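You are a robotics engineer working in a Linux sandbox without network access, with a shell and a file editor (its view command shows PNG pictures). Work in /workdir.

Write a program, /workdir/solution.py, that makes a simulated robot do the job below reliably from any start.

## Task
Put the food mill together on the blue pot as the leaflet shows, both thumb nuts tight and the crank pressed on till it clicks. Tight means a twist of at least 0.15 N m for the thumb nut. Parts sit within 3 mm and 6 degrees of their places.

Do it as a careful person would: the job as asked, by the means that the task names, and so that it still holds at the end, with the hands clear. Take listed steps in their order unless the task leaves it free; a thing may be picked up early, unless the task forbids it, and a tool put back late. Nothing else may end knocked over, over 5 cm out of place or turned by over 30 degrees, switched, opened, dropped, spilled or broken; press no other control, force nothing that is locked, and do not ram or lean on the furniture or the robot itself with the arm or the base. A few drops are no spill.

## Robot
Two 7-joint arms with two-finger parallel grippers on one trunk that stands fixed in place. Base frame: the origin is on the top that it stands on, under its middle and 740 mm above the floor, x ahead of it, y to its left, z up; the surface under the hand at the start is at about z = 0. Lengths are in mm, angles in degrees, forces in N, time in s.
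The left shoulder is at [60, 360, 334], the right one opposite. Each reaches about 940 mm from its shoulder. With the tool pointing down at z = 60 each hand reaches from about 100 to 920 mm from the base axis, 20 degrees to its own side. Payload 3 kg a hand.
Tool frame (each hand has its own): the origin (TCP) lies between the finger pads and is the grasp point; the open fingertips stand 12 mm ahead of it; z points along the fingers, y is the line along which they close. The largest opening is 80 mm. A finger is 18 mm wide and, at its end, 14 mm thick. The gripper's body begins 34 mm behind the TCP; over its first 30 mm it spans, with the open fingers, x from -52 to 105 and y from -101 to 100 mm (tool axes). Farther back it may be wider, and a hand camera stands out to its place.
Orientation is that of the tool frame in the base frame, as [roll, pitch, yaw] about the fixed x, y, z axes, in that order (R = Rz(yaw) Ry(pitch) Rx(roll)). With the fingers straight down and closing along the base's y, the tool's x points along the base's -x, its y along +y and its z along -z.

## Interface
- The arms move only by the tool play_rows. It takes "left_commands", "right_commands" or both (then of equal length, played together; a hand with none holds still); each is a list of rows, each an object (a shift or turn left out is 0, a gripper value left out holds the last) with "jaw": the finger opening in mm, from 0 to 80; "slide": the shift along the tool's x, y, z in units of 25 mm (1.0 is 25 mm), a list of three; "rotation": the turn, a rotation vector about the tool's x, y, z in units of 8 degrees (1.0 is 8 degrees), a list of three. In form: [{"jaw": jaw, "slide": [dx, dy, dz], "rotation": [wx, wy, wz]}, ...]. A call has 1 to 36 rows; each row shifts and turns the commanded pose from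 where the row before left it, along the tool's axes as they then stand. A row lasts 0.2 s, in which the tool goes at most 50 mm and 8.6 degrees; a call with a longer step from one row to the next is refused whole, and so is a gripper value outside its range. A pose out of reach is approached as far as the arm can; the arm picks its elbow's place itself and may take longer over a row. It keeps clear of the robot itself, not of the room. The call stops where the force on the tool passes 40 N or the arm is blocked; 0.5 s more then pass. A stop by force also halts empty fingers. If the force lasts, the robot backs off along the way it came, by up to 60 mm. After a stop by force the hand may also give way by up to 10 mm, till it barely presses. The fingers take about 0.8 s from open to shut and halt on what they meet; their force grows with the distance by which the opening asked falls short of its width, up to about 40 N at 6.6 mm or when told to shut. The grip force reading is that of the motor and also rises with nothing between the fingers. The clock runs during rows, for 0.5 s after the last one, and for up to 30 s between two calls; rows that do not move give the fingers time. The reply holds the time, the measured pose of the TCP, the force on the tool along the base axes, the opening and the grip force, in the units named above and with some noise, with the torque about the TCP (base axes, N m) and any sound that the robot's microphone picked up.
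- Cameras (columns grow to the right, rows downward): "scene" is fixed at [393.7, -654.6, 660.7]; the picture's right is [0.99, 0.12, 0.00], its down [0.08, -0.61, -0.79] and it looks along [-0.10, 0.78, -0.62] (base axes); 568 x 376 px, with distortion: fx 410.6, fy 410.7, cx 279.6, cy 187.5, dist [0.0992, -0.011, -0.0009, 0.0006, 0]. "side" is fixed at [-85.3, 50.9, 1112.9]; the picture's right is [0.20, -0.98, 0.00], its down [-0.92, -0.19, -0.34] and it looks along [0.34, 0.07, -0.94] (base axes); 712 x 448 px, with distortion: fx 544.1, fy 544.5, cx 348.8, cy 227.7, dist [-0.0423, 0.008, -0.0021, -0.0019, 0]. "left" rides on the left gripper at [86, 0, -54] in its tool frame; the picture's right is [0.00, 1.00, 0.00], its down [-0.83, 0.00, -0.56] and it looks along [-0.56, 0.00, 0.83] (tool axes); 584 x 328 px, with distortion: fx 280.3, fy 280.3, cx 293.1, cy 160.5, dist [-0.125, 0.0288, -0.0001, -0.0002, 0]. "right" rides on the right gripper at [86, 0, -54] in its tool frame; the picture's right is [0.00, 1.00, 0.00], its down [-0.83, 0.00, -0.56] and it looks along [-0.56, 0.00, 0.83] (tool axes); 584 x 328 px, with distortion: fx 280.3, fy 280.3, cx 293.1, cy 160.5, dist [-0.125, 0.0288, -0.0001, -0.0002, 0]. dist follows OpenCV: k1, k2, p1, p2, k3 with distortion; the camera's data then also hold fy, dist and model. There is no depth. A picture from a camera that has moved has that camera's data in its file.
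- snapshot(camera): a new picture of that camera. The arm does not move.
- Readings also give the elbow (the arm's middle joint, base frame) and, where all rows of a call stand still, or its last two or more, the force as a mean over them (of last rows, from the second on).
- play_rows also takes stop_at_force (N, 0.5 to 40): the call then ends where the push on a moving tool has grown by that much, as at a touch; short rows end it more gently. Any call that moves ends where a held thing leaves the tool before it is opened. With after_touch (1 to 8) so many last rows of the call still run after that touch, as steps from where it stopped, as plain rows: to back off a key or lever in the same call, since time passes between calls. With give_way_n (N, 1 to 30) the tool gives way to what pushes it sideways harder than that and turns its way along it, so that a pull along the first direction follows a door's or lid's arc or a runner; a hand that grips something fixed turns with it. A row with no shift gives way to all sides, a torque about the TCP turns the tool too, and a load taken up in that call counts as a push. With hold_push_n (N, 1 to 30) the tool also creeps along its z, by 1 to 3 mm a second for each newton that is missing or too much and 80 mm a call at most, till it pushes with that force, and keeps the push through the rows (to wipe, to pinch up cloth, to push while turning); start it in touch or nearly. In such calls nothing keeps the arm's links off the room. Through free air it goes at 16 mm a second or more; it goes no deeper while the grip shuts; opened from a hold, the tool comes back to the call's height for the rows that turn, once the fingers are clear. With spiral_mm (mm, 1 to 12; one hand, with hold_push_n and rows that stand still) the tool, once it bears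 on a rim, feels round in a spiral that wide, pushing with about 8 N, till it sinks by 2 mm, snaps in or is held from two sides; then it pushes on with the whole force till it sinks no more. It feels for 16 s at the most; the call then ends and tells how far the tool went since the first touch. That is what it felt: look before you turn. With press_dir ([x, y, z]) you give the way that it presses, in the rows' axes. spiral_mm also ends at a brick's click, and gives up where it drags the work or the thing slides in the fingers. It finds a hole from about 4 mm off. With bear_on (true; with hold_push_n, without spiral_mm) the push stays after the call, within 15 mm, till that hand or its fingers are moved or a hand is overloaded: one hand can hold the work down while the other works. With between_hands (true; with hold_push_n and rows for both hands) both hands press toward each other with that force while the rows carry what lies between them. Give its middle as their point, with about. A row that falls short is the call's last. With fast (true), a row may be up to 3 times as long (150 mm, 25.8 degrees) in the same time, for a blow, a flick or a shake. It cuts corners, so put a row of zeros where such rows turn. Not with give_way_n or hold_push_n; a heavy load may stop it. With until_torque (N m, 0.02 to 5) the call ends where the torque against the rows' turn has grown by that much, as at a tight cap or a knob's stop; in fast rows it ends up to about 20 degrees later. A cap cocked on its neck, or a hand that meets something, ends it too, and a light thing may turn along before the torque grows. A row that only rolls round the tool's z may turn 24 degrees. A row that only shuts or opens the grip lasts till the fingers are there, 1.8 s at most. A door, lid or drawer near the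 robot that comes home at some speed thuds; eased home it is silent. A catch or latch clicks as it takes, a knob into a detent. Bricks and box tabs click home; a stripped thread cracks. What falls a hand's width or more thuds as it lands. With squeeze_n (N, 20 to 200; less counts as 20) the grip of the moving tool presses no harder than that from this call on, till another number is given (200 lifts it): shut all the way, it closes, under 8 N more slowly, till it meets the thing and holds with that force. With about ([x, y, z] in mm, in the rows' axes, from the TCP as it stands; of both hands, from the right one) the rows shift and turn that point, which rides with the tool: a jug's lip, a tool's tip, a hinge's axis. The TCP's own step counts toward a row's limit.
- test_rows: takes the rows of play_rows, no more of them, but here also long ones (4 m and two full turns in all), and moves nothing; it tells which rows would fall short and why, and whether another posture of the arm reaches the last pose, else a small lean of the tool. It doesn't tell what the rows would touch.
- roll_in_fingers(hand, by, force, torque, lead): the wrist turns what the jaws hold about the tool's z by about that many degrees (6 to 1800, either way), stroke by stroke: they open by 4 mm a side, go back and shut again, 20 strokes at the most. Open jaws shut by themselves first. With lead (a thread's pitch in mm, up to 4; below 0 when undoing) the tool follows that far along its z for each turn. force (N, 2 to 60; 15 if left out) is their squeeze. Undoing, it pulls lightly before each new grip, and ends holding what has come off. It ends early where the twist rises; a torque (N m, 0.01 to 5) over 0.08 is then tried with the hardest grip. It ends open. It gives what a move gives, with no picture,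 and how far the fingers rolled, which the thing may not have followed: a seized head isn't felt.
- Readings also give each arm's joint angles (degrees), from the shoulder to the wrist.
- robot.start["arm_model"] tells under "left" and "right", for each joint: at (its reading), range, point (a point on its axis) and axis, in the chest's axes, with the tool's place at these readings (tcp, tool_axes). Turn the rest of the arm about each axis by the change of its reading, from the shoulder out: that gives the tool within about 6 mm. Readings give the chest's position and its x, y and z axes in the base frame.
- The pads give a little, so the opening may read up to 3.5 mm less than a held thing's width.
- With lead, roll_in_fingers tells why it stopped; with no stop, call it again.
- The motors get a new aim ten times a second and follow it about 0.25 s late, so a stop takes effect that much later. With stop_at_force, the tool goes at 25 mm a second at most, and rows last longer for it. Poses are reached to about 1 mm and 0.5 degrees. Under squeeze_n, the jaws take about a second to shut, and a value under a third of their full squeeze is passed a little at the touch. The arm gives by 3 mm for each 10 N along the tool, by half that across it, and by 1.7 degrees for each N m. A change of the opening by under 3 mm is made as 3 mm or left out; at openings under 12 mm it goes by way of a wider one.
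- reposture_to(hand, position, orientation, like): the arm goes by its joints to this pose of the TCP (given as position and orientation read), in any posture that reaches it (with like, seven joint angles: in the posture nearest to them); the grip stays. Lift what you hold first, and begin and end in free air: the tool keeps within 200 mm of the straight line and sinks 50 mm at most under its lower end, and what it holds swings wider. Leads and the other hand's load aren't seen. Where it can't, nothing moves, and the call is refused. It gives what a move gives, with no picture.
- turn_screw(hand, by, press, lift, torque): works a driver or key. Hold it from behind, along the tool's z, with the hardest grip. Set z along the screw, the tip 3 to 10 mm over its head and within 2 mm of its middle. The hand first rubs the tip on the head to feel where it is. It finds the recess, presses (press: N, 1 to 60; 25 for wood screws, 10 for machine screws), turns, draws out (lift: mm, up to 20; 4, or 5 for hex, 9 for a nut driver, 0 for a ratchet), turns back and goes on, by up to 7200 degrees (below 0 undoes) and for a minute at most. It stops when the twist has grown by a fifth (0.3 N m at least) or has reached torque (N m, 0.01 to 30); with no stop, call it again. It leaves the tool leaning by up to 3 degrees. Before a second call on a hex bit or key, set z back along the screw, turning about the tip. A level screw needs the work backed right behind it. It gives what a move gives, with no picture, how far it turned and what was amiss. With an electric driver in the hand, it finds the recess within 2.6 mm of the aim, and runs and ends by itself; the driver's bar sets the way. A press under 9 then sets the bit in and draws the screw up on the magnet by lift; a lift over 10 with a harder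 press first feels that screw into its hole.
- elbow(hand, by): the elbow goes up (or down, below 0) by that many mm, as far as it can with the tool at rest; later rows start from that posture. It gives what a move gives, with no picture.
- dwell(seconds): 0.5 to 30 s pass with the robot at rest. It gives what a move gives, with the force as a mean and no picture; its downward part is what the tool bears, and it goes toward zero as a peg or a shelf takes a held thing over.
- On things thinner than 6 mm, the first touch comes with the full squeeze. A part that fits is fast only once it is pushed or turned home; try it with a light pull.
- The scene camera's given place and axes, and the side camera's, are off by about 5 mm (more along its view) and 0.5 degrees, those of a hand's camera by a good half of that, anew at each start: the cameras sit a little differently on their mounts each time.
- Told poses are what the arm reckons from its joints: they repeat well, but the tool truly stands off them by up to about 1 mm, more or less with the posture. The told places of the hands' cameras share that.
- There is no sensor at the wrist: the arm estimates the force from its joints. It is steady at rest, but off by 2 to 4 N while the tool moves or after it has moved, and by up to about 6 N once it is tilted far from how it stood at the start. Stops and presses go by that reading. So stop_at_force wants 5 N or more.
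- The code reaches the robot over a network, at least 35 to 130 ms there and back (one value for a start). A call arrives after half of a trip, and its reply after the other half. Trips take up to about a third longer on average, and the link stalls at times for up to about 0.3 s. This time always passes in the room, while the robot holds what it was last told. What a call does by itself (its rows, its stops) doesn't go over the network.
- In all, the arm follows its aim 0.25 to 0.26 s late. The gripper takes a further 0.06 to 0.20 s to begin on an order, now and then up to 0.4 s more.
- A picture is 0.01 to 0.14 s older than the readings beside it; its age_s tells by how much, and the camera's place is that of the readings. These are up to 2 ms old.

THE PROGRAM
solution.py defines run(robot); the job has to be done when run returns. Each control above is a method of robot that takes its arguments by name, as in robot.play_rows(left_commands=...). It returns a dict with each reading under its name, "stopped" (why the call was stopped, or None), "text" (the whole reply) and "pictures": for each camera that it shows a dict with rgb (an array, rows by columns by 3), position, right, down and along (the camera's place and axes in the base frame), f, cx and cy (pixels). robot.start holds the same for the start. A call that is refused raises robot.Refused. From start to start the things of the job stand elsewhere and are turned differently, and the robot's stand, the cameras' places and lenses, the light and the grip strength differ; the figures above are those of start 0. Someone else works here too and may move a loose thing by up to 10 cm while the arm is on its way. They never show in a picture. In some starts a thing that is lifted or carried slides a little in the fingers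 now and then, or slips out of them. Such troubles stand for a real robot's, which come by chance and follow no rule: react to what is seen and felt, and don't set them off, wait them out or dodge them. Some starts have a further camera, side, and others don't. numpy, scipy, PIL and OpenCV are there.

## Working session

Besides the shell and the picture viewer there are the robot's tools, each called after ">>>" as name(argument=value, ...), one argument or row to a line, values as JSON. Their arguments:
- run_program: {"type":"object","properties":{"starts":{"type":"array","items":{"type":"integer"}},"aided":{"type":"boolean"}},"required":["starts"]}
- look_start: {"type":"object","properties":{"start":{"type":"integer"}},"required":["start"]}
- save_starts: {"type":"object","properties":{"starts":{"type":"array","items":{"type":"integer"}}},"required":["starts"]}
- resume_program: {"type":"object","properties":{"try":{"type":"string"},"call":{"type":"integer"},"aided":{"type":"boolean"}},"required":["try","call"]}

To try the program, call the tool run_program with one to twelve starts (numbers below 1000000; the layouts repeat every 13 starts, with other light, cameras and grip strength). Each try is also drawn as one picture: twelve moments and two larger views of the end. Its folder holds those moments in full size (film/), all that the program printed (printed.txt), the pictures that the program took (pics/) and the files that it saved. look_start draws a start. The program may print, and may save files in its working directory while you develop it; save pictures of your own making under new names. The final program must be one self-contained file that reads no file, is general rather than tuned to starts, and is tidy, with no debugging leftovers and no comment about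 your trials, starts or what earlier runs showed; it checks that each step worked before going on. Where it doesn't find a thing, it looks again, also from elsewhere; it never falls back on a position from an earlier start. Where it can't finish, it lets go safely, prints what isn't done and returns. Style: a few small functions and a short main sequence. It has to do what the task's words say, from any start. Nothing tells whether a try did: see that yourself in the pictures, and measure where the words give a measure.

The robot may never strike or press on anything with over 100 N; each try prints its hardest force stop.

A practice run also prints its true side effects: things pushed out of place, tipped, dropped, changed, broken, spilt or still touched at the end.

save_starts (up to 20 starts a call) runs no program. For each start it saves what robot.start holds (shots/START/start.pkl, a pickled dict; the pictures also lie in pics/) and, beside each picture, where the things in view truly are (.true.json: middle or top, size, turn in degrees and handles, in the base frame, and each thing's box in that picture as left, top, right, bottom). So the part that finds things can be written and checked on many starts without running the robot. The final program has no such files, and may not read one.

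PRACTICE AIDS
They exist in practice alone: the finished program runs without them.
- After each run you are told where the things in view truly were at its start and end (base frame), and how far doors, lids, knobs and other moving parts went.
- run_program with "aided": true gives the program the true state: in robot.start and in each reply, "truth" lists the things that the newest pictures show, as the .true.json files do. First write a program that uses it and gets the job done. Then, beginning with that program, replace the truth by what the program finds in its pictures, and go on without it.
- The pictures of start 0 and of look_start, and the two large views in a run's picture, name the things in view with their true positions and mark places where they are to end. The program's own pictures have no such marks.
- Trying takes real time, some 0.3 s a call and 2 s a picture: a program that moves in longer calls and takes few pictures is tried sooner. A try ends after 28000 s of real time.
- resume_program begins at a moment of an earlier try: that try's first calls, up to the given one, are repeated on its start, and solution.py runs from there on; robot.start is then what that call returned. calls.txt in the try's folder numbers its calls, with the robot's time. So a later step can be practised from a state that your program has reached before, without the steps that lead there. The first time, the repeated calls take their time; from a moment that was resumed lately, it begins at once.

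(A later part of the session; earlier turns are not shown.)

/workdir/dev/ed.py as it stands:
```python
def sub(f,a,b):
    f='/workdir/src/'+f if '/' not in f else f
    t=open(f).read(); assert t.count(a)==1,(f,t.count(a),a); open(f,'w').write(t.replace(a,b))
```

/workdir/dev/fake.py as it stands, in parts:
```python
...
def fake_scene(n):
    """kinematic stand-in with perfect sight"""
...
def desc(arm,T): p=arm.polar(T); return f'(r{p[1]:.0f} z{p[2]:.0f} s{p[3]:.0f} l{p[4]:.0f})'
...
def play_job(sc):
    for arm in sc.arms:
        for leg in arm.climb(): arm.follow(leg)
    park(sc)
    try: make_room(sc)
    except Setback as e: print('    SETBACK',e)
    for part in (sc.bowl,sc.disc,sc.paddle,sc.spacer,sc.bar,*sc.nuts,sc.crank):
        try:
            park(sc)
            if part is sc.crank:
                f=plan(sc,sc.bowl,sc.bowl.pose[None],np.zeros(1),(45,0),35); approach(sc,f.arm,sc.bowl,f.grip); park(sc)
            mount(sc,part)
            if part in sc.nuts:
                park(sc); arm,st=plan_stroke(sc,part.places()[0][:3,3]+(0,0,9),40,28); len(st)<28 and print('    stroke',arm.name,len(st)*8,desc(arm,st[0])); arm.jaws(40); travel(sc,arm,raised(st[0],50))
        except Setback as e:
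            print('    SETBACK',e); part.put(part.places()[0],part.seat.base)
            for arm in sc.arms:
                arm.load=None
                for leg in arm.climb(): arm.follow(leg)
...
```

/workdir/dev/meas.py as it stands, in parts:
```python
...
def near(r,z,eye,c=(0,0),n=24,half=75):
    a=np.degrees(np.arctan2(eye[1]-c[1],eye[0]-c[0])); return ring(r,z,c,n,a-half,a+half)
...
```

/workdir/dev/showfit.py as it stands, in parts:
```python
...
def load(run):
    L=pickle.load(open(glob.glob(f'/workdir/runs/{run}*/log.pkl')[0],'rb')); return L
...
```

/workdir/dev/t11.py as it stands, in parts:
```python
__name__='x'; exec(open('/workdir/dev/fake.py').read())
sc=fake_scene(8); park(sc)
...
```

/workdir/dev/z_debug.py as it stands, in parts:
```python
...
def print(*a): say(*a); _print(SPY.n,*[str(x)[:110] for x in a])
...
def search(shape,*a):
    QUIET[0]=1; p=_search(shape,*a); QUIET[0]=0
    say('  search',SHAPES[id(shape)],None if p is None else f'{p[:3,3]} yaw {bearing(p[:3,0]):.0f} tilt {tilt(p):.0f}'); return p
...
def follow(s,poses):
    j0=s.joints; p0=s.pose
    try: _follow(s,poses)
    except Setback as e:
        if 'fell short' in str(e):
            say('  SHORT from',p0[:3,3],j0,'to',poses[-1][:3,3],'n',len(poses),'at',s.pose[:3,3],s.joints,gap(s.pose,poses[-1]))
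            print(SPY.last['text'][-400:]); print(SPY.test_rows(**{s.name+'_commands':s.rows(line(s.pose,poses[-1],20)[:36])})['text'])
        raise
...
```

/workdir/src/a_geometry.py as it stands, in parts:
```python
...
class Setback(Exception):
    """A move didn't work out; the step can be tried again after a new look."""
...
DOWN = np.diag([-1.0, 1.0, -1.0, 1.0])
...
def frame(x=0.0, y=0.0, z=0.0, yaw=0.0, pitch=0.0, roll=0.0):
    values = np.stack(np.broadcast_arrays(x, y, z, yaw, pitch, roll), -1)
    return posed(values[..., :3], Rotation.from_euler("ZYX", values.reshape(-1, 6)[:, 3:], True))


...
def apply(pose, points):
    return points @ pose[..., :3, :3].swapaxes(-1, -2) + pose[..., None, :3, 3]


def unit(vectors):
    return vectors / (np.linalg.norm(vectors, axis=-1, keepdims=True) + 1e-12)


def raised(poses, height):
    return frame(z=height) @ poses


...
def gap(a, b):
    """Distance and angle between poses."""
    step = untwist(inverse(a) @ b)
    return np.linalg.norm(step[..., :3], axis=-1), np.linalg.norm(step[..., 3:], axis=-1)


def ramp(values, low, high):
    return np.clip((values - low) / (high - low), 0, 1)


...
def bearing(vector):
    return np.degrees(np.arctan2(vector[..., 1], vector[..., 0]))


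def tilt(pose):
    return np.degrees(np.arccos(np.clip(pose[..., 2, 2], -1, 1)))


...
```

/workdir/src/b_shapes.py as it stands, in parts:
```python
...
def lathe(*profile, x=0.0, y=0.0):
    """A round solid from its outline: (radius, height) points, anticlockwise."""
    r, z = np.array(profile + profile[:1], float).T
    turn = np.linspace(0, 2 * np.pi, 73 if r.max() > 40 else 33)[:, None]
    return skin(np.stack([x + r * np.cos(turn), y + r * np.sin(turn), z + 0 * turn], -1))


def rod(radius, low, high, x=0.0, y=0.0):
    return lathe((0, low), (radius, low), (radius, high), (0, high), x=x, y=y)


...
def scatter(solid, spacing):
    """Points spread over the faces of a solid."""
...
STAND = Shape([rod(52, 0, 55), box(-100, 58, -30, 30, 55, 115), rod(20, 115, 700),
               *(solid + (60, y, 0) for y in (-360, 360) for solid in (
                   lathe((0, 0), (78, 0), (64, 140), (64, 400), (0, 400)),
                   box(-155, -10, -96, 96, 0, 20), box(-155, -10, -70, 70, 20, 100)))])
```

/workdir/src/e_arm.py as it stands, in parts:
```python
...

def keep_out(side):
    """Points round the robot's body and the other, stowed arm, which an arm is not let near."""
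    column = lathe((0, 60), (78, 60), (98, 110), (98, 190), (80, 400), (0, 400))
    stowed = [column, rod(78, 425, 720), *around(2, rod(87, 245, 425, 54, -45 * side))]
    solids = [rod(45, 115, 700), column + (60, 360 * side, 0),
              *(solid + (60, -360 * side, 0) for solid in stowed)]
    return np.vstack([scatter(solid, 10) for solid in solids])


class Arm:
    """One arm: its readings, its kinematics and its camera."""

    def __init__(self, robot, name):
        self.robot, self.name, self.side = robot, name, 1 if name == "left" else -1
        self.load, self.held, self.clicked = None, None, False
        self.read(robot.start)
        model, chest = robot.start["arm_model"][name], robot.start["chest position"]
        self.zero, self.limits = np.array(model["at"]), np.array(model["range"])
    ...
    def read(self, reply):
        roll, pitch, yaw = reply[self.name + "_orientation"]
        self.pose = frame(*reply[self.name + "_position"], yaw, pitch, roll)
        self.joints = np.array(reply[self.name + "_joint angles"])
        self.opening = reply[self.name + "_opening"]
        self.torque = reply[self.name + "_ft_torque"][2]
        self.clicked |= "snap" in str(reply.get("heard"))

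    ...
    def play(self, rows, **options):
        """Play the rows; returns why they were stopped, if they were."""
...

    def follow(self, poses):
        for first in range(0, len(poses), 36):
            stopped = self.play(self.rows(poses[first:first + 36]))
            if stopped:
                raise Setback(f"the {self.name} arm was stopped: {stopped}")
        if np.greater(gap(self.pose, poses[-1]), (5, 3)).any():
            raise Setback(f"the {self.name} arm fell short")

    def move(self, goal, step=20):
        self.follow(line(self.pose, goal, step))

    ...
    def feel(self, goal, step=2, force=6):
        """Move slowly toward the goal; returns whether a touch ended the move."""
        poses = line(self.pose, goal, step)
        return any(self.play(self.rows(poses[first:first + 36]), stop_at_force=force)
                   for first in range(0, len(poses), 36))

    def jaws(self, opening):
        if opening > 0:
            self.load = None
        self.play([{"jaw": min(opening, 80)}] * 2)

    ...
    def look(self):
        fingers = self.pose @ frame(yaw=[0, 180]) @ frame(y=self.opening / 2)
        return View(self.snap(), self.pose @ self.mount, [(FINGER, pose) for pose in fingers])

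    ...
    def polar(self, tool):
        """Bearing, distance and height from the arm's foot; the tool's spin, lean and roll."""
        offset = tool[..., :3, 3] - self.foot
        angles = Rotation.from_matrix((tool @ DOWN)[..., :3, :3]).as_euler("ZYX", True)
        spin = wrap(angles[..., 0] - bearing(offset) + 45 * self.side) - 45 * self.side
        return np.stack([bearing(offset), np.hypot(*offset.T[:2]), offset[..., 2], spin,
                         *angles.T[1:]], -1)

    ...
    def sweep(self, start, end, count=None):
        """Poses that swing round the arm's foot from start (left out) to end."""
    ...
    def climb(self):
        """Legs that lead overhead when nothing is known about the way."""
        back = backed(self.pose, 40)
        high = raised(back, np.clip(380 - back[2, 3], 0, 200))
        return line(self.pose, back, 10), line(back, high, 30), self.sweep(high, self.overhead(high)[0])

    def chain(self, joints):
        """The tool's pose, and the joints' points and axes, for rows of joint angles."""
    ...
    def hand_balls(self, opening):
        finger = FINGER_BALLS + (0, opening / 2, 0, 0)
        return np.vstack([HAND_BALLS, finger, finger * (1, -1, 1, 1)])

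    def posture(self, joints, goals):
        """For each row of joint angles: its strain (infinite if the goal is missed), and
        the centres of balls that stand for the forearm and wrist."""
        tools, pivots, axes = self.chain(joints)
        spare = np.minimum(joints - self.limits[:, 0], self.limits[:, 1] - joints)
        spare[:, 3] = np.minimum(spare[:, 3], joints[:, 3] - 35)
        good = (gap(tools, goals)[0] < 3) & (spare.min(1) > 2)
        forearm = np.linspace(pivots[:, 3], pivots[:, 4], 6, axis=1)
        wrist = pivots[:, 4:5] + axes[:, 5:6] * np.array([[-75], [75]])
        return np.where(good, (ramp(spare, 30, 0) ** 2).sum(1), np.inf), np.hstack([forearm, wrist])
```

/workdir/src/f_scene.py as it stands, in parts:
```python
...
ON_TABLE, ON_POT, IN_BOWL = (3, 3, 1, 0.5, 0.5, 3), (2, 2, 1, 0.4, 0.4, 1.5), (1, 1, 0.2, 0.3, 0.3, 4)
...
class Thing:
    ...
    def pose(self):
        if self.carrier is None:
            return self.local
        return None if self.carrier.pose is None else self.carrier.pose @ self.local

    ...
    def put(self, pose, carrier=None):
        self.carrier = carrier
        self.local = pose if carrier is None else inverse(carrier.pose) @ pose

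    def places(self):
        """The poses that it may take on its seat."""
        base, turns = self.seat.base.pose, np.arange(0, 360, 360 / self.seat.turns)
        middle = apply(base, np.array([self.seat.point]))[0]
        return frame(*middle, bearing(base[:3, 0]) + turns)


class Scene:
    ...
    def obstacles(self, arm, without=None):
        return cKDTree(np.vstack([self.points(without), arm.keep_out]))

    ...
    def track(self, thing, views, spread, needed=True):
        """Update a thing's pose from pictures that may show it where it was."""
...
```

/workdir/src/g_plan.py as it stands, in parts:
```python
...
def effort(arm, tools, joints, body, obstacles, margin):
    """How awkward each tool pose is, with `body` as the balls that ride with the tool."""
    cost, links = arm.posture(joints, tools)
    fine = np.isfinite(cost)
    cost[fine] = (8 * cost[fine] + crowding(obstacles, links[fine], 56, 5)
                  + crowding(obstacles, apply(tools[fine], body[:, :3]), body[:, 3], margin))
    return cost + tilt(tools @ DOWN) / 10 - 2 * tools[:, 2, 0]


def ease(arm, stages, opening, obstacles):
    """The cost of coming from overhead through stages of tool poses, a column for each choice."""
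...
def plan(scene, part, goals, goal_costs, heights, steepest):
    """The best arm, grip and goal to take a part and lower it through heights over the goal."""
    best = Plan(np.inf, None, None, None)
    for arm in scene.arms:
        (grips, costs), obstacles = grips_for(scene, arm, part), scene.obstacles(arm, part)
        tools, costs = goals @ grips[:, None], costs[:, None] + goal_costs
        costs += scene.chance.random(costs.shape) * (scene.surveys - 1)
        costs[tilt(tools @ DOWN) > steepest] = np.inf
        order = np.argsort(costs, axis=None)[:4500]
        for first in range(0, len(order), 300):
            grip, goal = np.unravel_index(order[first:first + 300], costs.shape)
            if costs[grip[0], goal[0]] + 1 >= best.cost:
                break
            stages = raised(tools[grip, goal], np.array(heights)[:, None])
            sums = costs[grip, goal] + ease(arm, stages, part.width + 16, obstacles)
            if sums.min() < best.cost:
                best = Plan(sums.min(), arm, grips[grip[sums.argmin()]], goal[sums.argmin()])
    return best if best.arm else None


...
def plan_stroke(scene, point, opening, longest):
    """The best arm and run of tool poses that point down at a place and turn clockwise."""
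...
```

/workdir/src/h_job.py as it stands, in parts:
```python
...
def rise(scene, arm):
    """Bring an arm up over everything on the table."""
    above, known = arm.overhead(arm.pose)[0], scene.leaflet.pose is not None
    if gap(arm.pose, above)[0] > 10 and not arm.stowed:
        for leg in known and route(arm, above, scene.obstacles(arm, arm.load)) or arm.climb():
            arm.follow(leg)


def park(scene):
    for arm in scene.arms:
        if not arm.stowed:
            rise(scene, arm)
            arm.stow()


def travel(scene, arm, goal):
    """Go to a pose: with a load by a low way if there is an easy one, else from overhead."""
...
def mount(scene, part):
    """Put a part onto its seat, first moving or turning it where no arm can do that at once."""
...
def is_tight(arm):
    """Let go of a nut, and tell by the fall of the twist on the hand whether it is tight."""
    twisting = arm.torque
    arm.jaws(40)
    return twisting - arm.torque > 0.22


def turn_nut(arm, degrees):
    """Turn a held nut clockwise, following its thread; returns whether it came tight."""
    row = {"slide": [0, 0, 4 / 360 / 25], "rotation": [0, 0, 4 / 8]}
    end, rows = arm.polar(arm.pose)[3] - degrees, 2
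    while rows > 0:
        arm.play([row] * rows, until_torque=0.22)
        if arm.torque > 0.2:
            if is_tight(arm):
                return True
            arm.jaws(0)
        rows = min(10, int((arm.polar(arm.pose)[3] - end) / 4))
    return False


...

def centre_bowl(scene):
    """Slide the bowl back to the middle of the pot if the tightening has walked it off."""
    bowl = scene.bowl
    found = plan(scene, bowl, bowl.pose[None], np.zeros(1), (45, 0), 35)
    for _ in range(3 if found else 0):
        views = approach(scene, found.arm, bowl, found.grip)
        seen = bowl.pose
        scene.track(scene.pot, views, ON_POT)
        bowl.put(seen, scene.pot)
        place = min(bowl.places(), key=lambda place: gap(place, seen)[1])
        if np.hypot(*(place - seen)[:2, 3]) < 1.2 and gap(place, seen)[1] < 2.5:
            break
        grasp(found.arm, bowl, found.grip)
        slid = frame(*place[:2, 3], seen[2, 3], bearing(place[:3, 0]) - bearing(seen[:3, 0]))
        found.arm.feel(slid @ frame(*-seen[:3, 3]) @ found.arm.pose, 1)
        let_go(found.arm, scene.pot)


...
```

```bash
cd /workdir && export OMP_NUM_THREADS=1 OPENBLAS_NUM_THREADS=1; cat > dev/t16.py <<'EOF'
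exec(open('/workdir/dev/lib.py').read())
import re,collections
D=pickle.load(open('runs/034_start0/probe.pkl','rb'))
class F: start=D['start']
arms={n:Arm(F,n) for n in('left','right')}
S=[]; kinds=collections.Counter()
for i,e in enumerate(D['out']):
    m=re.search(r'\(row (\d+): ([^;]*); short by ([\d.]+)',e['text'])
    kinds[m and m.group(2)]+=1
    S.append((e,int(m.group(1))-1 if m else len(e['P']),m and m.group(2),m and float(m.group(3)),i%130%3))
if __name__=='__main__':
    print(kinds); print([e['text'] for e,n,k,s,_ in S if k and 'body' in k][:2])
    res=collections.defaultdict(list)
    for name,arm in arms.items():
        tree=cKDTree(np.vstack([arm.keep_out,STAND.points]))
        for e,n,k,s,cat in S:
            if e['arm']!=name or not k or 'meet' not in k or n<15: continue
            B=arm.hand_balls(80); _,links=arm.posture(e['j'],e['P']); C=np.concatenate([apply(e['P'],B[:,:3]),links],1); R=np.r_[B[:,3],np.full(8,56)]
            room=tree.query(C[n])[0]-R; b=room.argmin()
            lab=f'link{b-len(B)}' if b>=len(B) else f'r{B[b,3]:.0f} z{B[b,2]:.0f}'
            res[(cat,k[-9:],lab)].append((room.min(),s,C[n,b,2]))
    for key in sorted(res):
        a=np.array(res[key]); print(key,len(a),np.percentile(a[:,0],[0,25,50,75,100]).round(),'short',np.median(a[:,1]),'z',np.percentile(a[:,2],[0,50,100]).round())
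EOF
python dev/t16.py
```

```text
Counter({"the arm would meet the robot's body": 600, None: 355, 'the arm would meet the other arm': 285, 'joint 4 at its end (1 is at the shoulder)': 135, 'joint 2, 4 at its end (1 is at the shoulder)': 111, 'the arm is stretched': 36, 'joint 4, 7 at its end (1 is at the shoulder)': 14, 'joint 4, 6 at its end (1 is at the shoulder)': 10, 'joint 4, 5 at its end (1 is at the shoulder)': 4, 'joint 5 at its end (1 is at the shoulder)': 3, 'joint 1, 7 at its end (1 is at the shoulder)': 2, 'joint 4, 6, 7 at its end (1 is at the shoulder)': 1, 'joint 6 at its end (1 is at the shoulder)': 1, 'joint 3, 4 at its end (1 is at the shoulder)': 1, 'joint 2, 4, 7 at its end (1 is at the shoulder)': 1, 'joint 2, 5 at its end (1 is at the shoulder)': 1})
["left hand would fall short: row 36 (row 36: the arm would meet the robot's body; short by 5.0 mm and 0.0 degrees; no clear posture reaches the last pose from here; it does with the tool turned by [2.0, 14.0, -4.0] degrees about the base axes)", "left hand would fall short: row 35, 36 (row 35: the arm would meet the robot's body; short by 8.0 mm and 0.0 degrees; no clear posture reaches the last pose from here; it does with the tool turned by [13.0, 27.0, 0.0] degrees about the base axes)"]
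(0, "ot's body", 'link0') 1 [-2. -2. -2. -2. -2.] short 5.0 z [493. 493. 493.]
(0, "ot's body", 'link2') 1 [4. 4. 4. 4. 4.] short 5.0 z [399. 399. 399.]
(0, "ot's body", 'link3') 4 [-49. -25. -16. -13.  -6.] short 6.5 z [352. 382. 436.]
(0, "ot's body", 'link6') 16 [-49. -26. -12.  -5.  12.] short 8.0 z [143. 241. 367.]
(0, "ot's body", 'link7') 18 [-53. -27. -18.  -6.   7.] short 6.0 z [190. 238. 367.]
(0, "ot's body", 'r10 z-54') 2 [-7. -5. -4. -2. -0.] short 8.0 z [134. 179. 223.]
(0, "ot's body", 'r10 z-58') 5 [-8. -7. -6. -2.  4.] short 8.0 z [132. 192. 272.]
(0, "ot's body", 'r10 z-65') 3 [-8. -5. -1. -1. -1.] short 8.0 z [109. 109. 237.]
(0, "ot's body", 'r10 z-72') 13 [-8. -7. -1.  3. 10.] short 8.0 z [ 92. 152. 272.]
(0, "ot's body", 'r10 z-78') 1 [-8. -8. -8. -8. -8.] short 8.0 z [254. 254. 254.]
(0, "ot's body", 'r20 z-132') 7 [-17. -10.  -3.   4.   7.] short 7.0 z [134. 148. 292.]
(0, "ot's body", 'r20 z-58') 9 [-17. -17. -13. -12.  -6.] short 8.0 z [136. 188. 258.]
(0, "ot's body", 'r20 z-75') 5 [-6. -6. -2. -2. -0.] short 8.0 z [145. 152. 183.]
(0, "ot's body", 'r20 z-92') 41 [-15.  -2.   1.   5.  15.] short 7.0 z [ 85. 112. 249.]
(0, "ot's body", 'r5 z7') 4 [-3. -2. -1.  1.  3.] short 8.0 z [128. 154. 158.]
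(0, "ot's body", 'r52 z-152') 4 [0. 2. 3. 4. 5.] short 5.5 z [172. 172. 172.]
(0, "ot's body", 'r52 z-208') 22 [-31. -21. -15.  -6.   5.] short 7.0 z [167. 221. 288.]
(0, "ot's body", 'r7 z-41') 11 [-5. -4. -3.  3. 17.] short 8.0 z [ 62. 121. 123.]
(0, "ot's body", 'r8 z-14') 1 [-2. -2. -2. -2. -2.] short 8.0 z [171. 171. 171.]
(0, 'other arm', 'link3') 5 [-52. -49. -40. -13.  -8.] short 8.0 z [444. 452. 471.]
(0, 'other arm', 'link6') 25 [-50. -26. -22. -19.   0.] short 8.0 z [200. 347. 402.]
(0, 'other arm', 'link7') 26 [-48. -25. -20. -12.  -3.] short 8.0 z [233. 367. 429.]
(0, 'other arm', 'r10 z-58') 3 [-9. -9. -9. -8. -8.] short 5.0 z [190. 238. 293.]
(0, 'other arm', 'r10 z-65') 2 [-7. -7. -7. -7. -6.] short 7.0 z [245. 281. 317.]
(0, 'other arm', 'r10 z-72') 6 [-9. -8. -7. -6. -5.] short 5.5 z [202. 243. 272.]
(0, 'other arm', 'r10 z-78') 2 [-7. -7. -7. -7. -7.] short 6.5 z [186. 201. 216.]
(0, 'other arm', 'r10 z-86') 1 [-8. -8. -8. -8. -8.] short 8.0 z [216. 216. 216.]
(0, 'other arm', 'r20 z-132') 49 [-20. -17. -16. -15.  -6.] short 7.0 z [244. 274. 332.]
(0, 'other arm', 'r20 z-58') 17 [-17. -15. -14. -13.  -7.] short 7.0 z [216. 250. 258.]
(0, 'other arm', 'r20 z-75') 13 [-18. -16. -16. -14. -12.] short 8.0 z [195. 235. 275.]
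(0, 'other arm', 'r20 z-92') 34 [-19. -16. -15. -14.  -2.] short 7.0 z [219. 252. 292.]
(0, 'other arm', 'r52 z-152') 5 [-29. -27. -22. -18.  -9.] short 8.0 z [277. 312. 352.]
(0, 'other arm', 'r52 z-180') 2 [-46. -40. -35. -29. -23.] short 6.0 z [340. 348. 356.]
(0, 'other arm', 'r52 z-208') 31 [-45. -24. -18. -11.   9.] short 7.0 z [200. 331. 401.]
(0, 'other arm', 'r7 z-41') 1 [2. 2. 2. 2. 2.] short 4.0 z [241. 241. 241.]
(1, "ot's body", 'link3') 1 [21. 21. 21. 21. 21.] short 7.0 z [466. 466. 466.]
(1, "ot's body", 'link4') 3 [-52. -50. -48. -22.   5.] short 7.0 z [403. 432. 463.]
(1, "ot's body", 'link5') 12 [-52. -50. -29.  -9.  25.] short 7.5 z [197. 296. 382.]
(1, "ot's body", 'link6') 38 [-54. -50. -47. -42.  -6.] short 7.0 z [227. 318. 427.]
(1, "ot's body", 'link7') 38 [-54. -50. -47. -40. -13.] short 7.0 z [145. 287. 408.]
(1, "ot's body", 'r10 z-58') 2 [-8. -7. -7. -7. -6.] short 6.0 z [50. 64. 78.]
(1, "ot's body", 'r10 z-65') 1 [-8. -8. -8. -8. -8.] short 7.0 z [57. 57. 57.]
(1, "ot's body", 'r10 z-72') 6 [-10.  -9.  -7.  -6.  -6.] short 7.0 z [ 65. 137. 152.]
(1, "ot's body", 'r20 z-132') 4 [-18. -17. -16. -13.  -8.] short 7.5 z [134. 222. 292.]
(1, "ot's body", 'r20 z-58') 6 [-16. -15. -12. -12.  -7.] short 7.0 z [ 61.  66. 186.]
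(1, "ot's body", 'r20 z-75') 2 [-19. -18. -17. -16. -15.] short 7.0 z [155. 180. 205.]
(1, "ot's body", 'r20 z-92') 7 [-20. -17. -17. -16.  19.] short 7.0 z [100. 112. 249.]
(1, "ot's body", 'r52 z-152') 9 [-49. -48. -45. -40. -20.] short 7.0 z [127. 292. 332.]
(1, "ot's body", 'r52 z-180') 11 [-50. -49. -43. -33. -17.] short 7.0 z [176. 304. 356.]
(1, "ot's body", 'r52 z-208') 22 [-49. -46. -45. -33. -28.] short 7.5 z [167. 221. 361.]
(1, "ot's body", 'r7 z-41') 2 [-4.  1.  7. 12. 17.] short 6.0 z [ 61. 131. 201.]
(2, "ot's body", 'link3') 3 [-6. -3. -1.  5. 11.] short 4.0 z [442. 444. 445.]
(2, "ot's body", 'link4') 62 [-52. -12.  -6.  -1.  20.] short 7.0 z [238. 424. 456.]
(2, "ot's body", 'link5') 13 [-53. -50. -44. -42. -30.] short 6.0 z [192. 227. 227.]
(2, "ot's body", 'link6') 33 [-52. -32. -16.  -3.  39.] short 8.0 z [190. 245. 423.]
(2, "ot's body", 'link7') 29 [-52. -41. -19.  -5.  17.] short 7.0 z [145. 247. 327.]
(2, "ot's body", 'r10 z-58') 5 [-6. -5. -3. -2.  7.] short 7.0 z [120. 132. 272.]
(2, "ot's body", 'r10 z-65') 2 [-6. -6. -6. -5. -5.] short 7.5 z [109. 146. 183.]
(2, "ot's body", 'r10 z-72') 2 [ 2.  8. 13. 19. 24.] short 5.5 z [124. 124. 124.]
(2, "ot's body", 'r20 z-132') 2 [-1.  0.  2.  4.  5.] short 7.0 z [148. 148. 148.]
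(2, "ot's body", 'r20 z-92') 8 [-5. -4. -3.  3.  3.] short 7.5 z [109. 109. 109.]
(2, "ot's body", 'r5 z7') 2 [-2. -0.  1.  2.  3.] short 7.5 z [128. 141. 155.]
(2, "ot's body", 'r52 z-208') 5 [-19. -18. -13.  10.  32.] short 7.0 z [167. 221. 260.]
(2, "ot's body", 'r7 z-41') 2 [-3.  2.  7. 12. 17.] short 6.0 z [ 58. 148. 238.]
```

```bash
cd /workdir && export OMP_NUM_THREADS=1 OPENBLAS_NUM_THREADS=1; cat > dev/t17.py <<'EOF'
__name__='x'
exec(open('/workdir/dev/t16.py').read())
from scipy.optimize import least_squares
rows=[]
for e,n,k,s,cat in S:
    arm=arms[e['arm']]; other=arms['left' if e['arm']=='right' else 'right']
    t,piv,ax=other.chain(e['other'][None]); o=(piv[0,1],ax[0,1],piv[0,3])
    idx=[]
    if k and 'meet' in k and n>=15: idx=[(n-1,1),(n,-1)]
    elif n>=15: idx=[(n-1,1)]
    for i,sg in idx:
        T,p,a=arm.chain(e['j'][i][None]); rows.append((e['P'][i],p[0],a[0],arm.foot,*o,sg,cat,arm.side,'other' in (k or '')))
T,PV,AX,FOOT,OS,OA,OE,SG,CAT,SIDE,OTH=map(np.array,zip(*rows))
B=arms['left'].hand_balls(80); B=B[B[:,3]<50]; HC=apply(T,B[:,:3])
def seg(P,a,b):
    a,b=np.broadcast_to(a,(len(P),3))[:,None],np.broadcast_to(b,(len(P),3))[:,None]; u=np.clip(((P-a)*(b-a)).sum(-1)/((b-a)**2).sum(-1),0,1); return np.linalg.norm(P-a-u[...,None]*(b-a),axis=-1)
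P0=dict(r7=50,d7=208,wa=-60,wb=60,rw=56,rf=56,rp=30,rb=85,zb=140,r0=90,z0=60,x0=-80,x1=0,h1=70,h2=70,r2=85,ru=75,rt=55,zt=85,own=85)
def room(v,detail=False):
    p=dict(zip(P0,v)); z=np.array([0,0,1.])
    C=[HC,T[:,None,:3,3]-T[:,None,:3,2]*np.linspace(152,p['d7'],3)[:,None],PV[:,4:5]+AX[:,5:6]*np.linspace(p['wa'],p['wb'],3)[:,None],np.linspace(PV[:,3],PV[:,4],6,axis=1)[:,2:]]
    R=np.r_[B[:,3],[p['r7']]*3,[p['rw']]*3,[p['rf']]*4]; C=np.concatenate(C,1); OF=OS*(1,1,0)
    d=[seg(C,z*100,z*700)-p['rp'],seg(C,(-80,0,p['zt']),(30,0,p['zt']))-p['rt'],seg(C,FOOT+z*p['zb'],FOOT+z*250)-p['own'],seg(C,OF+z*p['zb'],OS)-p['rb'],
       np.minimum(*[seg(C,F+(p['x0'],0,p['z0']),F+(p['x1'],0,p['z0']))-p['r0'] for F in (FOOT,OF)]),seg(C,OS-OA*p['h1'],OS+OA*p['h2'])-p['r2'],seg(C,OS,OE)-p['ru']]
    d=np.array(d)-R
    if detail: return d
    return d.min((0,2))
def res(v): return np.r_[np.minimum(room(v)*SG-2,0),0.03*(v-np.array(list(P0.values())))]
r=least_squares(res,np.array(list(P0.values()),float),loss='soft_l1',f_scale=4,diff_step=0.02,max_nfev=40)
print({k:round(x) for k,x in zip(P0,r.x)})
d=room(r.x,True); m=d.min((0,2)); which=d.min(2).argmin(0); ball=d.min(0).argmin(1)-len(B); grp=np.digitize(ball,[0,3,6])
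for w,name in enumerate('post trunk own other link0 j2 upper'.split()):
  for g,gn in enumerate('hand l7 wrist fore'.split()):
    a=m[(which==w)&(SG>0)&(grp==g)]; b=m[(which==w)&(SG<0)&(grp==g)]
    if len(b)>3: print(name,gn,'ok',len(a),np.percentile(a,[0,5,25]).round(),'blocked',len(b),np.percentile(b,[0,50,75,95,100]).round())
EOF
time python dev/t17.py
```

```text
{'r7': 31, 'd7': 264, 'wa': -87, 'wb': 142, 'rw': -64, 'rf': -91, 'rp': 4, 'rb': 69, 'zb': 225, 'r0': 102, 'z0': 95, 'x0': -80, 'x1': 2, 'h1': 143, 'h2': 188, 'r2': 46, 'ru': 84, 'rt': 20, 'zt': 78, 'own': 125}
post hand ok 191 [-19.  -9.   6.] blocked 71 [-19.   2.  16.  63.  77.]
post l7 ok 39 [-24. -19.  -8.] blocked 20 [-26.  -4.   8.  16.  17.]
trunk hand ok 134 [-15. -11.   0.] blocked 73 [-22.  -2.   9.  36. 100.]
own hand ok 324 [-42. -20.  10.] blocked 79 [-49.  24.  41.  82. 108.]
own l7 ok 26 [-49. -44. -25.] blocked 16 [-51.  -9.   7.  49.  58.]
own wrist ok 24 [-15. -10.  -1.] blocked 12 [-22.  -5.  14.  47.  64.]
other hand ok 86 [-22. -10.  -3.] blocked 83 [-30.  -6.   3.  12.  25.]
other l7 ok 9 [-15. -10.   7.] blocked 8 [-21.   2.   3.  13.  18.]
link0 hand ok 331 [-14.  -4.   1.] blocked 250 [-20.  -3.   0.  10.  59.]
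j2 hand ok 48 [-44. -24. -11.] blocked 41 [-47.  -5.   0.  10.  13.]
j2 l7 ok 22 [-7. -3.  6.] blocked 22 [-9.  7. 16. 25. 26.]
upper hand ok 34 [-27. -13.  -6.] blocked 26 [-34.  -3.   5.  15.  59.]
upper l7 ok 21 [-15. -10.   0.] blocked 20 [-22.  -1.   2.  18.  23.]
real	2m55.336s
user	2m41.436s
sys	0m11.506s
```

```bash
cd /workdir && export OMP_NUM_THREADS=1 OPENBLAS_NUM_THREADS=1; cat > dev/t18.py <<'EOF'
src=open('/workdir/dev/t17.py').read(); exec(src[:src.index('P0=dict')])
Z=np.arange(40,460,30)
def prof(C,R,foot,sel):
    d=np.hypot(*(C-foot[:,None])[...,:2].transpose(2,0,1))-R; z=C[...,2]; out=[]
    for z0 in Z:
        v=np.where(abs(z-z0)<15,d,999).min(1)[sel]; out.append(np.percentile(v,[0,2,8]))
    return np.array(out).T.round().astype(int)
L7=T[:,None,:3,3]-T[:,None,:3,2]*np.array([152,180,208])[:,None]
WA=PV[:,4:5]+AX[:,5:6]*-75; WB=PV[:,4:5]+AX[:,5:6]*75; W0=PV[:,4:5]; FA=np.linspace(PV[:,3],PV[:,4],6,axis=1)[:,2:5]
print('z',Z)
for name,foot,cat in (('other',OS*(1,1,0),0),('post',OS*0,1),('own',FOOT,2)):
    sel=(SG>0)&(CAT==cat); print(name,sel.sum())
    for g,C,R in (('hand',HC,B[:,3]),('l7',L7,52),('wa',WA,56),('wb',WB,56),('w0',W0,56),('fore',FA,56)):
        p=prof(C,R,foot,sel); print(' ',g.ljust(5),' '.join(f'{a:4d}/{b:<4d}' if a<400 else '    .    ' for a,b in zip(p[0],p[1])))
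EOF
time python dev/t18.py
```

```text
z [ 40  70 100 130 160 190 220 250 280 310 340 370 400 430]
other 427
  hand   101/105    95/99     99/103    96/100    64/70     62/65     54/65     47/62     55/70     55/107    72/90       .         .         .    
  l7        .         .         .      119/608    91/96     73/89     67/87     75/103    74/91     68/82     68/84     65/83     70/108      .    
  wa        .         .         .      253/999   183/999    55/202    71/107    77/119    84/146    82/172    70/140    63/86     64/97     85/163 
  wb        .         .         .      196/999   224/999    58/242    50/109    67/111    76/149    73/137    61/110    59/90     63/94     78/129 
  w0        .         .         .         .      229/999   166/229    99/132   145/164   109/149   142/164   133/147   129/138   133/148   130/169 
  fore      .         .         .         .         .         .      251/999   134/182   149/176   128/192   174/190   160/182   160/172   161/184 
post 368
  hand    45/50     30/34     22/33      8/16      0/8      -4/1      -6/0     -11/-1    -15/-1     -8/50    -12/24       .         .         .    
  l7        .         .         .       24/99      0/21     -4/18     -5/8     -11/13    -25/-7    -30/-12   -31/-19   -30/0     -29/30       .    
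  wa        .      190/999      .      161/999    99/999    47/486   -19/48    -35/20    -43/15    -25/23    -51/3     -55/-32   -41/-2    -50/52  
  wb        .         .         .      230/999    65/999     0/178   -30/1      -7/46    -47/20    -15/29    -30/46    -49/-21   -39/-20    -1/57  
  w0        .         .         .      126/999   185/999    32/167    20/46     38/58    -13/29     25/65    -15/20    -24/12    -20/29     -5/57  
  fore      .         .         .         .         .      152/999   155/999    78/999    44/82     33/52     35/61      9/47      4/36      0/31  
own 496
  hand   102/109    93/98     95/100    93/103    84/104    83/107    87/114    83/111    89/114    82/129   144/166      .         .         .    
  l7        .         .         .      113/195    92/112    83/111    84/117    95/152   102/146    88/167    86/172   177/184   185/191      .    
  wa        .         .         .         .      -10/999     2/999   -12/44     58/83     36/85      2/102    88/106    98/114   103/119    72/123 
  wb        .         .         .       64/999   -18/999    32/999   -21/50     41/80     17/99     20/115    93/113    99/110    88/111    89/133 
  w0        .         .         .         .         .        9/999    14/37     41/130     8/108    49/118    66/115   102/109    96/104    96/117 
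  fore      .         .         .         .         .         .       47/999    37/999    53/999    37/52      4/999     0/66     21/64    -32/44  
real	0m2.229s
user	0m1.933s
sys	0m0.154s
```

```bash
cd /workdir && export OMP_NUM_THREADS=1 OPENBLAS_NUM_THREADS=1; cat > /tmp/e3.py <<'EOF'
exec(open('/workdir/dev/ed.py').read())
t=open('/workdir/src/e_arm.py').read(); a=t.index('def keep_out'); b=t.index('class Arm:')
t=t[:a]+'''def keep_out(side):
    """Points round an arm's foot and round the other, stowed arm, which it isn't let near."""
    foot = lathe((0, 0), (100, 0), (100, 110), (72, 150), (72, 400), (0, 400))
    bulge = lathe((0, -152), (50, -132), (72, -80), (72, 80), (50, 132), (0, 152))
    other = foot, apply(frame(z=334, yaw=-26 * side, pitch=90), bulge), rod(72, 400, 720)
    solids = [foot + (60, 360 * side, 0), *(solid + (60, -360 * side, 0) for solid in other)]
    return np.vstack([scatter(solid, 10) for solid in solids])


'''+t[b:]
open('/workdir/src/e_arm.py','w').write(t)
sub('g_plan.py','''    return cost + tilt(tools @ DOWN) / 10 - 2 * tools[:, 2, 0]
''','''    return cost + 6 * abs(tools[:, 2, 0]) - 2 * tools[:, 2, 0]
''')
sub('g_plan.py','''    for arm in scene.arms:
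        spins = bearing(point - arm.foot) - 45 * arm.side + np.arange(172, -180, -8)
        tools = frame(*point, spins) @ DOWN
        gains = 20 - ease(arm, raised(tools, [[50], [0]]), opening, scene.obstacles(arm))
''','''    for arm, lean in itertools.product(scene.arms, (0, 15, -15, 30, -30)):
        spins = bearing(point - arm.foot) - 45 * arm.side + np.arange(172, -180, -8)
        tools = raised(frame(*point, spins, lean) @ DOWN, abs(lean) / 10)
        gains = 20 - ease(arm, raised(tools, [[50], [0]]), opening, scene.obstacles(arm))
''')
sub('h_job.py','np.zeros(1), (45, 0), 35)','np.zeros(1), (45, 0), 47)')
sub('/workdir/dev/fake.py','(45,0),35)','(45,0),47)')
sub('/workdir/dev/fake.py',"len(st)<28 and print(","(len(st)<28 or tilt(st[0]@DOWN)>1) and print(")
EOF
python /tmp/e3.py; cat > /tmp/t.py <<'EOF'
__name__='x'
exec(open('/workdir/dev/t16.py').read())
res=collections.defaultdict(list)
for name,arm in arms.items():
    tree=cKDTree(np.vstack([arm.keep_out,STAND.points]))
    for e,n,k,s,cat in S:
        if e['arm']!=name or not k or 'meet' not in k or n<15: continue
        B=arm.hand_balls(80); _,links=arm.posture(e['j'],e['P']); C=np.concatenate([apply(e['P'],B[:,:3]),links],1); R=np.r_[B[:,3],np.full(8,56)]
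        room=(tree.query(C[:n+1])[0]-R).min(); res[(cat,k[-9:])].append(room-8+s)
for key in sorted(res): print(key,len(res[key]),np.percentile(res[key],[10,25,50,75,90,97,100]).round())
EOF
python /tmp/t.py; (python dev/fake.py 0 1 2 3 4 5 6 > /tmp/f1.txt 2>&1 &  python dev/fake.py 7 8 9 10 11 12 > /tmp/f2.txt 2>&1; wait); cat /tmp/f1.txt /tmp/f2.txt | grep -v 'None$'
```

```text
(0, "ot's body") 168 [-27.  -5.  -3.   1.   9.  14.  21.]
(0, 'other arm') 222 [-22. -15. -10.  -5.   0.   7.  12.]
(1, "ot's body") 164 [-54. -44. -25. -14.  -5.   5.  11.]
(2, "ot's body") 168 [-50. -11.  -3.   2.  14.  26.  62.]
Still running in the background as job /tmp/bash_jobs.1000/c278c0641ab1 (pid 5580).
```

```bash
cat /tmp/f1.txt /tmp/f2.txt | grep -v 'None$'
```

```text
layout 0
    sieve disc shift 2.4s 12.1 left (r495 z23 s37 l15) -> (r457 z23 s-34 l15)
    stroke right 144 (r620 z158 s113 l0)
    SETBACK there is no free way for the right hand
    stroke left 224 (r328 z160 s111 l15)
    crank shift 0.5s 16.9 left (r394 z19 s-163 l-31) -> (r566 z32 s-76 l60)
layout 1
    crank shift 0.8s 21.7 left (r618 z19 s-205 l-31) -> (r464 z32 s29 l60)
layout 2
    thumb nut shift 8.3s 12.3 left (r417 z19 s-106 l15) -> (r672 z19 s15 l15)
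    crank shift 0.7s 21.1 left (r628 z17 s16 l6) -> (r615 z17 s-71 l6)
    crank shift 0.6s 22.7 left (r555 z19 s-69 l-31) -> (r673 z31 s108 l60)
layout 3
    crank shift 0.3s 20.1 right (r728 z19 s-50 l-31) -> (r718 z32 s159 l60)
layout 4
    crank shift 1.2s 20.0 right (r557 z16 s-8 l1) -> (r563 z16 s-21 l1)
    crank shift 0.8s 22.6 right (r598 z19 s156 l-31) -> (r489 z31 s-113 l60)
layout 5
    crank shift 0.9s 15.9 left (r562 z16 s-117 l1) -> (r498 z16 s12 l1)
    crank shift 0.9s 19.4 left (r502 z19 s-167 l-31) -> (r540 z31 s106 l60)
layout 6
    crank shift 1.4s 23.1 left (r502 z19 s-188 l-31) -> (r467 z32 s101 l60)
layout 7
    (overhead carry) bowl
    paddle seat 7.8s 6.2 right (r313 z82 s-14 l22) -> (r575 z149 s-108 l22)
    spacer seat 8.2s 11.0 right (r257 z17 s1 l38) -> (r571 z135 s171 l38)
    spacer shift 1.2s 5.7 left (r716 z14 s42 l0) -> (r440 z14 s-34 l0)
    thumb nut seat 5.6s 9.6 right (r209 z19 s1 l45) -> (r667 z168 s-72 l45)
    thumb nut shift 3.2s 5.2 left (r541 z14 s-6 l0) -> (r456 z15 s-74 l0)
    thumb nut seat 12.5s 6.1 right (r388 z19 s159 l-7) -> (r667 z168 s38 l-7)
    stroke right 88 (r667 z160 s97 l-15)
    SETBACK there is no free way for the right hand
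    crank shift 0.5s 18.2 left (r409 z18 s124 l16) -> (r467 z18 s60 l16)
    crank shift 1.4s 18.2 left (r424 z19 s-125 l-31) -> (r438 z31 s-22 l60)
layout 8
    thumb nut shift 6.9s 8.0 left (r687 z19 s44 l7) -> (r610 z19 s31 l8)
    sieve disc seat 1.3s 6.8 left (r669 z23 s-109 l-8) -> (r631 z86 s-89 l-7)
    paddle seat 3.4s 6.4 right (r306 z82 s-5 l30) -> (r339 z149 s10 l30)
    spacer seat 2.3s 12.8 right (r195 z17 s-12 l45) -> (r343 z135 s-10 l45)
    spacer shift 1.5s 13.1 right (r196 z17 s-12 l53) -> (r560 z17 s-32 l53)
    cross bar seat 0.4s 8.3 right (r365 z26 s90 l22) -> (r339 z147 s-30 l22)
    thumb nut seat 6.9s 8.7 right (r497 z19 s-75 l38) -> (r258 z168 s-1 l38)
    crank shift 0.4s 14.1 right (r380 z16 s117 l1) -> (r652 z16 s-50 l1)
    crank shift 0.5s 12.8 left (r461 z19 s-158 l-31) -> (r515 z31 s75 l60)
layout 9
    !! short left [338.27   6.36 380.  ] [ 166.9    35.87 -125.35  130.     29.67   74.86  -24.75]
    cross bar seat 1.1s 6.0 right (r592 z26 s26 l15) -> (r561 z147 s145 l15)
    thumb nut seat 6.6s 7.8 left (r467 z19 s27 l-15) -> (r659 z168 s-153 l-15)
    crank shift 0.9s 19.8 right (r797 z19 s65 l1) -> (r761 z20 s32 l1)
    crank shift 1.0s 22.1 left (r408 z19 s-79 l-31) -> (r524 z31 s60 l60)
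layout 10
    sieve disc shift 2.8s 9.9 right (r291 z23 s2 l30) -> (r472 z23 s51 l30)
    paddle seat 6.0s 7.3 right (r466 z82 s-11 l30) -> (r270 z149 s5 l30)
    cross bar seat 0.4s 9.5 right (r424 z26 s-78 l30) -> (r270 z147 s-15 l30)
    cross bar shift 0.4s 8.3 right (r424 z26 s102 l0) -> (r522 z15 s77 l0)
    thumb nut seat 3.3s 12.8 right (r527 z19 s-46 l38) -> (r178 z168 s-4 l37)
    thumb nut shift 2.4s 4.7 right (r527 z14 s144 l0) -> (r510 z14 s132 l0)
    stroke left 136 (r662 z160 s7 l-15)
    SETBACK there is no free way for the left hand
    crank shift 0.3s 19.7 right (r292 z17 s111 l-6) -> (r531 z17 s-56 l-6)
    (overhead carry) crank
    (overhead carry) crank
    crank shift 1.0s 13.6 left (r382 z19 s-143 l-31) -> (r454 z31 s89 l60)
layout 11
    thumb nut seat 4.3s 10.1 left (r575 z19 s106 l45) -> (r217 z168 s-1 l45)
    thumb nut shift 2.9s 8.6 left (r575 z14 s-54 l0) -> (r431 z14 s-162 l0)
    crank shift 0.3s 21.6 left (r620 z19 s-19 l-31) -> (r464 z32 s29 l60)
layout 12
    spacer seat 3.1s 8.1 right (r718 z16 s152 l-7) -> (r584 z134 s51 l-7)
    crank shift 1.3s 15.2 left (r486 z19 s-90 l1) -> (r554 z20 s7 l1)
    crank shift 2.7s 16.6 left (r559 z19 s-172 l-31) -> (r593 z31 s61 l60)
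```

```bash
cd /workdir && export OMP_NUM_THREADS=1 OPENBLAS_NUM_THREADS=1; cat > /tmp/t.py <<'EOF'
import sys; sys.argv=sys.argv[:1]
__name__='x'
exec(open('/workdir/dev/fake.py').read())
_route=route
def route(arm,end,obs,*a):
    r=_route(arm,end,obs,*a); print('  route',arm.name,arm.load and arm.load.name,arm.joints.round(),desc(arm,arm.pose),'->',desc(arm,end),arm.polar(arm.pose)[0].round(),arm.polar(end)[0].round(),r and [len(l) for l in r]); return r
sc=fake_scene(9)
for arm in sc.arms:
    for leg in arm.climb(): arm.follow(leg)
for part in (sc.bowl,sc.disc,sc.paddle,sc.spacer): park(sc); mount(sc,part)
park(sc)
EOF
python /tmp/t.py
```

```text
  route left None [  57.  -19.    0.  132.    0.   67. -142.] (r450 z380 s-142 l0) -> (r778 z146 s-142 l0) -57.0 -57.0 [12]
  route left bowl [  53.   54.    5.   75.   28.   39. -164.] (r791 z105 s-141 l0) -> (r573 z260 s-4 l-0) -58.0 -48.0 [22]
  route left None [122.  50. -70. 120.  29.  46. -14.] (r572 z160 s-2 l0) -> (r450 z380 s-2 l0) -50.0 -50.0 None
    !! short left [338.27   6.36 380.  ] [ 166.9    35.87 -125.35  130.     29.67   74.86  -24.75]
  route left None [ 22. -19.  -0. 132.   0.  67. -12.] (r450 z380 s-12 l0) -> (r710 z113 s-12 l0) -22.0 -22.0 [11]
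  route left sieve disc [ 22.  48.  -0.  86.   0.  46. -12.] (r710 z68 s-12 l0) -> (r584 z218 s-167 l0) -22.0 -40.0 [4, 25, 2]
  route left None [  12.   24.   29.  120.  -17.   41. -155.] (r584 z148 s-167 l0) -> (r450 z380 s-167 l0) -40.0 -40.0 [8]
  route left None [  -2.  -19.    0.  132.    0.   67. -130.] (r450 z380 s-130 l0) -> (r447 z172 s-130 l0) 2.0 2.0 [6]
  route left paddle [  -2.    6.    0.  148.    0.   27. -130.] (r447 z127 s-130 l0) -> (r584 z277 s-177 l0) 2.0 -40.0 [15, 2]
  route left None [  19.   17.   22.  119.   -9.   45. -171.] (r584 z192 s-177 l0) -> (r450 z380 s-177 l0) -40.0 -40.0 [7]
  route right None [ 57. -19.  -0. 132.  -0.  67.  66.] (r450 z380 s-66 l0) -> (r605 z104 s-66 l0) 57.0 57.0 [10]
  route right spacer [ 57.  34.  -0. 114.   0.  32.  66.] (r605 z60 s-66 l0) -> (r561 z210 s-75 l0) 57.0 38.0 [2, 8, 2]
  route right None [ 47.  13. -10. 124.   3.  43.  72.] (r561 z189 s-75 l0) -> (r450 z380 s-75 l0) 38.0 38.0 [7]
```

```bash
cd /workdir && export OMP_NUM_THREADS=1 OPENBLAS_NUM_THREADS=1; cat > /tmp/e4.py <<'EOF'
exec(open('/workdir/dev/ed.py').read())
sub('e_arm.py','''    def follow(self, poses):
''','''    def follow(self, poses, exactly=True):
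''')
sub('e_arm.py','''        if np.greater(gap(self.pose, poses[-1]), (5, 3)).any():''','''        if exactly and np.greater(gap(self.pose, poses[-1]), (5, 3)).any():''')
sub('e_arm.py','''        return np.where(good, (ramp(spare, 30, 0) ** 2).sum(1), np.inf), np.hstack([forearm, wrist])
''','''        splay = np.cross(unit((pivots[:, 4] - self.foot) * (1, 1, 0)), pivots[:, 3] - self.foot)[:, 2]
        strain = (ramp(spare, 30, 0) ** 2).sum(1) + ramp(abs(splay), 120, 220) ** 2
        return np.where(good, strain, np.inf), np.hstack([forearm, wrist])
''')
sub('h_job.py','''or arm.climb():
            arm.follow(leg)
''','''or arm.climb():
            arm.follow(leg, exactly=False)
        if arm.pose[2, 3] < 330:
            raise Setback(f"the {arm.name} arm can't rise")
''')
sub('g_plan.py','''            sums = costs[grip, goal] + ease(arm, stages, part.width + 16, obstacles)
''','''            spin = (arm.polar(stages[0]) - arm.polar(part.pose @ grips[grip]))[:, 3]
            sums = costs[grip, goal] + abs(spin) / 150 + ease(arm, stages, part.width + 16, obstacles)
''')
t=open('/workdir/src/h_job.py').read(); a=t.index('def turn_nut'); b=t.index('def centre_bowl')
t=t[:a]+'''def turn_nut(arm, end):
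    """Turn a nut clockwise to a tool pose, following its thread; returns whether it came tight."""
    down, rows = -arm.pose[2, :3], 2
    row = {"slide": (down * 4 / 360 / 25).tolist(), "rotation": (down * 4 / 8).tolist()}
    arm.jaws(0)
    if abs(arm.opening - NUT_WIDTH) > 4:
        raise Setback("the fingers missed the thumb nut")
    while rows > 0:
        arm.play([row] * rows, until_torque=0.22)
        if arm.torque > 0.2:
            if is_tight(arm):
                return True
            arm.jaws(0)
        rows = min(10, int((arm.polar(arm.pose) - arm.polar(end))[3] / 4))
    return is_tight(arm)


def tighten(scene, nut):
    """Screw a nut down, stroke by stroke."""
    arm, stroke = plan_stroke(scene, nut.places()[0] @ frame(z=9), 40, 28)
    middle = stroke[len(stroke) // 2]
    arm.jaws(40)
    travel(scene, arm, raised(middle, 50))
    for count in range(3200 // (8 * len(stroke) - 8)):
        if count % 3 == 0:
            scene.track(scene.bowl, [arm.look()], ON_POT)
            stroke[:, :2, 3] = nut.places()[0][:2, 3]
            arm.feel(middle, 4) if not count else None
        arm.follow(arm.sweep(arm.pose, stroke[0]))
        if turn_nut(arm, stroke[-1]):
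            nut.put(raised(nut.pose, -6), scene.bowl)
            arm.follow(arm.sweep(arm.pose, middle))
            return arm.move(raised(middle, 50), 10)
    raise Setback("the thumb nut doesn't come tight")


'''+t[b:]
t=t.replace('NUT_WIDTH','25')
open('/workdir/src/h_job.py','w').write(t)
EOF
python /tmp/e4.py; grep -n "plan_stroke" src/*.py dev/fake.py
```

```text
src/g_plan.py:151:def plan_stroke(scene, point, opening, longest):
src/h_job.py:217:    arm, stroke = plan_stroke(scene, nut.places()[0] @ frame(z=9), 40, 28)
src/h_job.py:257:    arm, (tool,) = plan_stroke(scene, point(), 0, 1)
dev/fake.py:74:                park(sc); arm,st=plan_stroke(sc,part.places()[0][:3,3]+(0,0,9),40,28); (len(st)<28 or tilt(st[0]@DOWN)>1) and print('    stroke',arm.name,len(st)*8,desc(arm,st[0])); arm.jaws(40); travel(sc,arm,raised(st[0],50))
```

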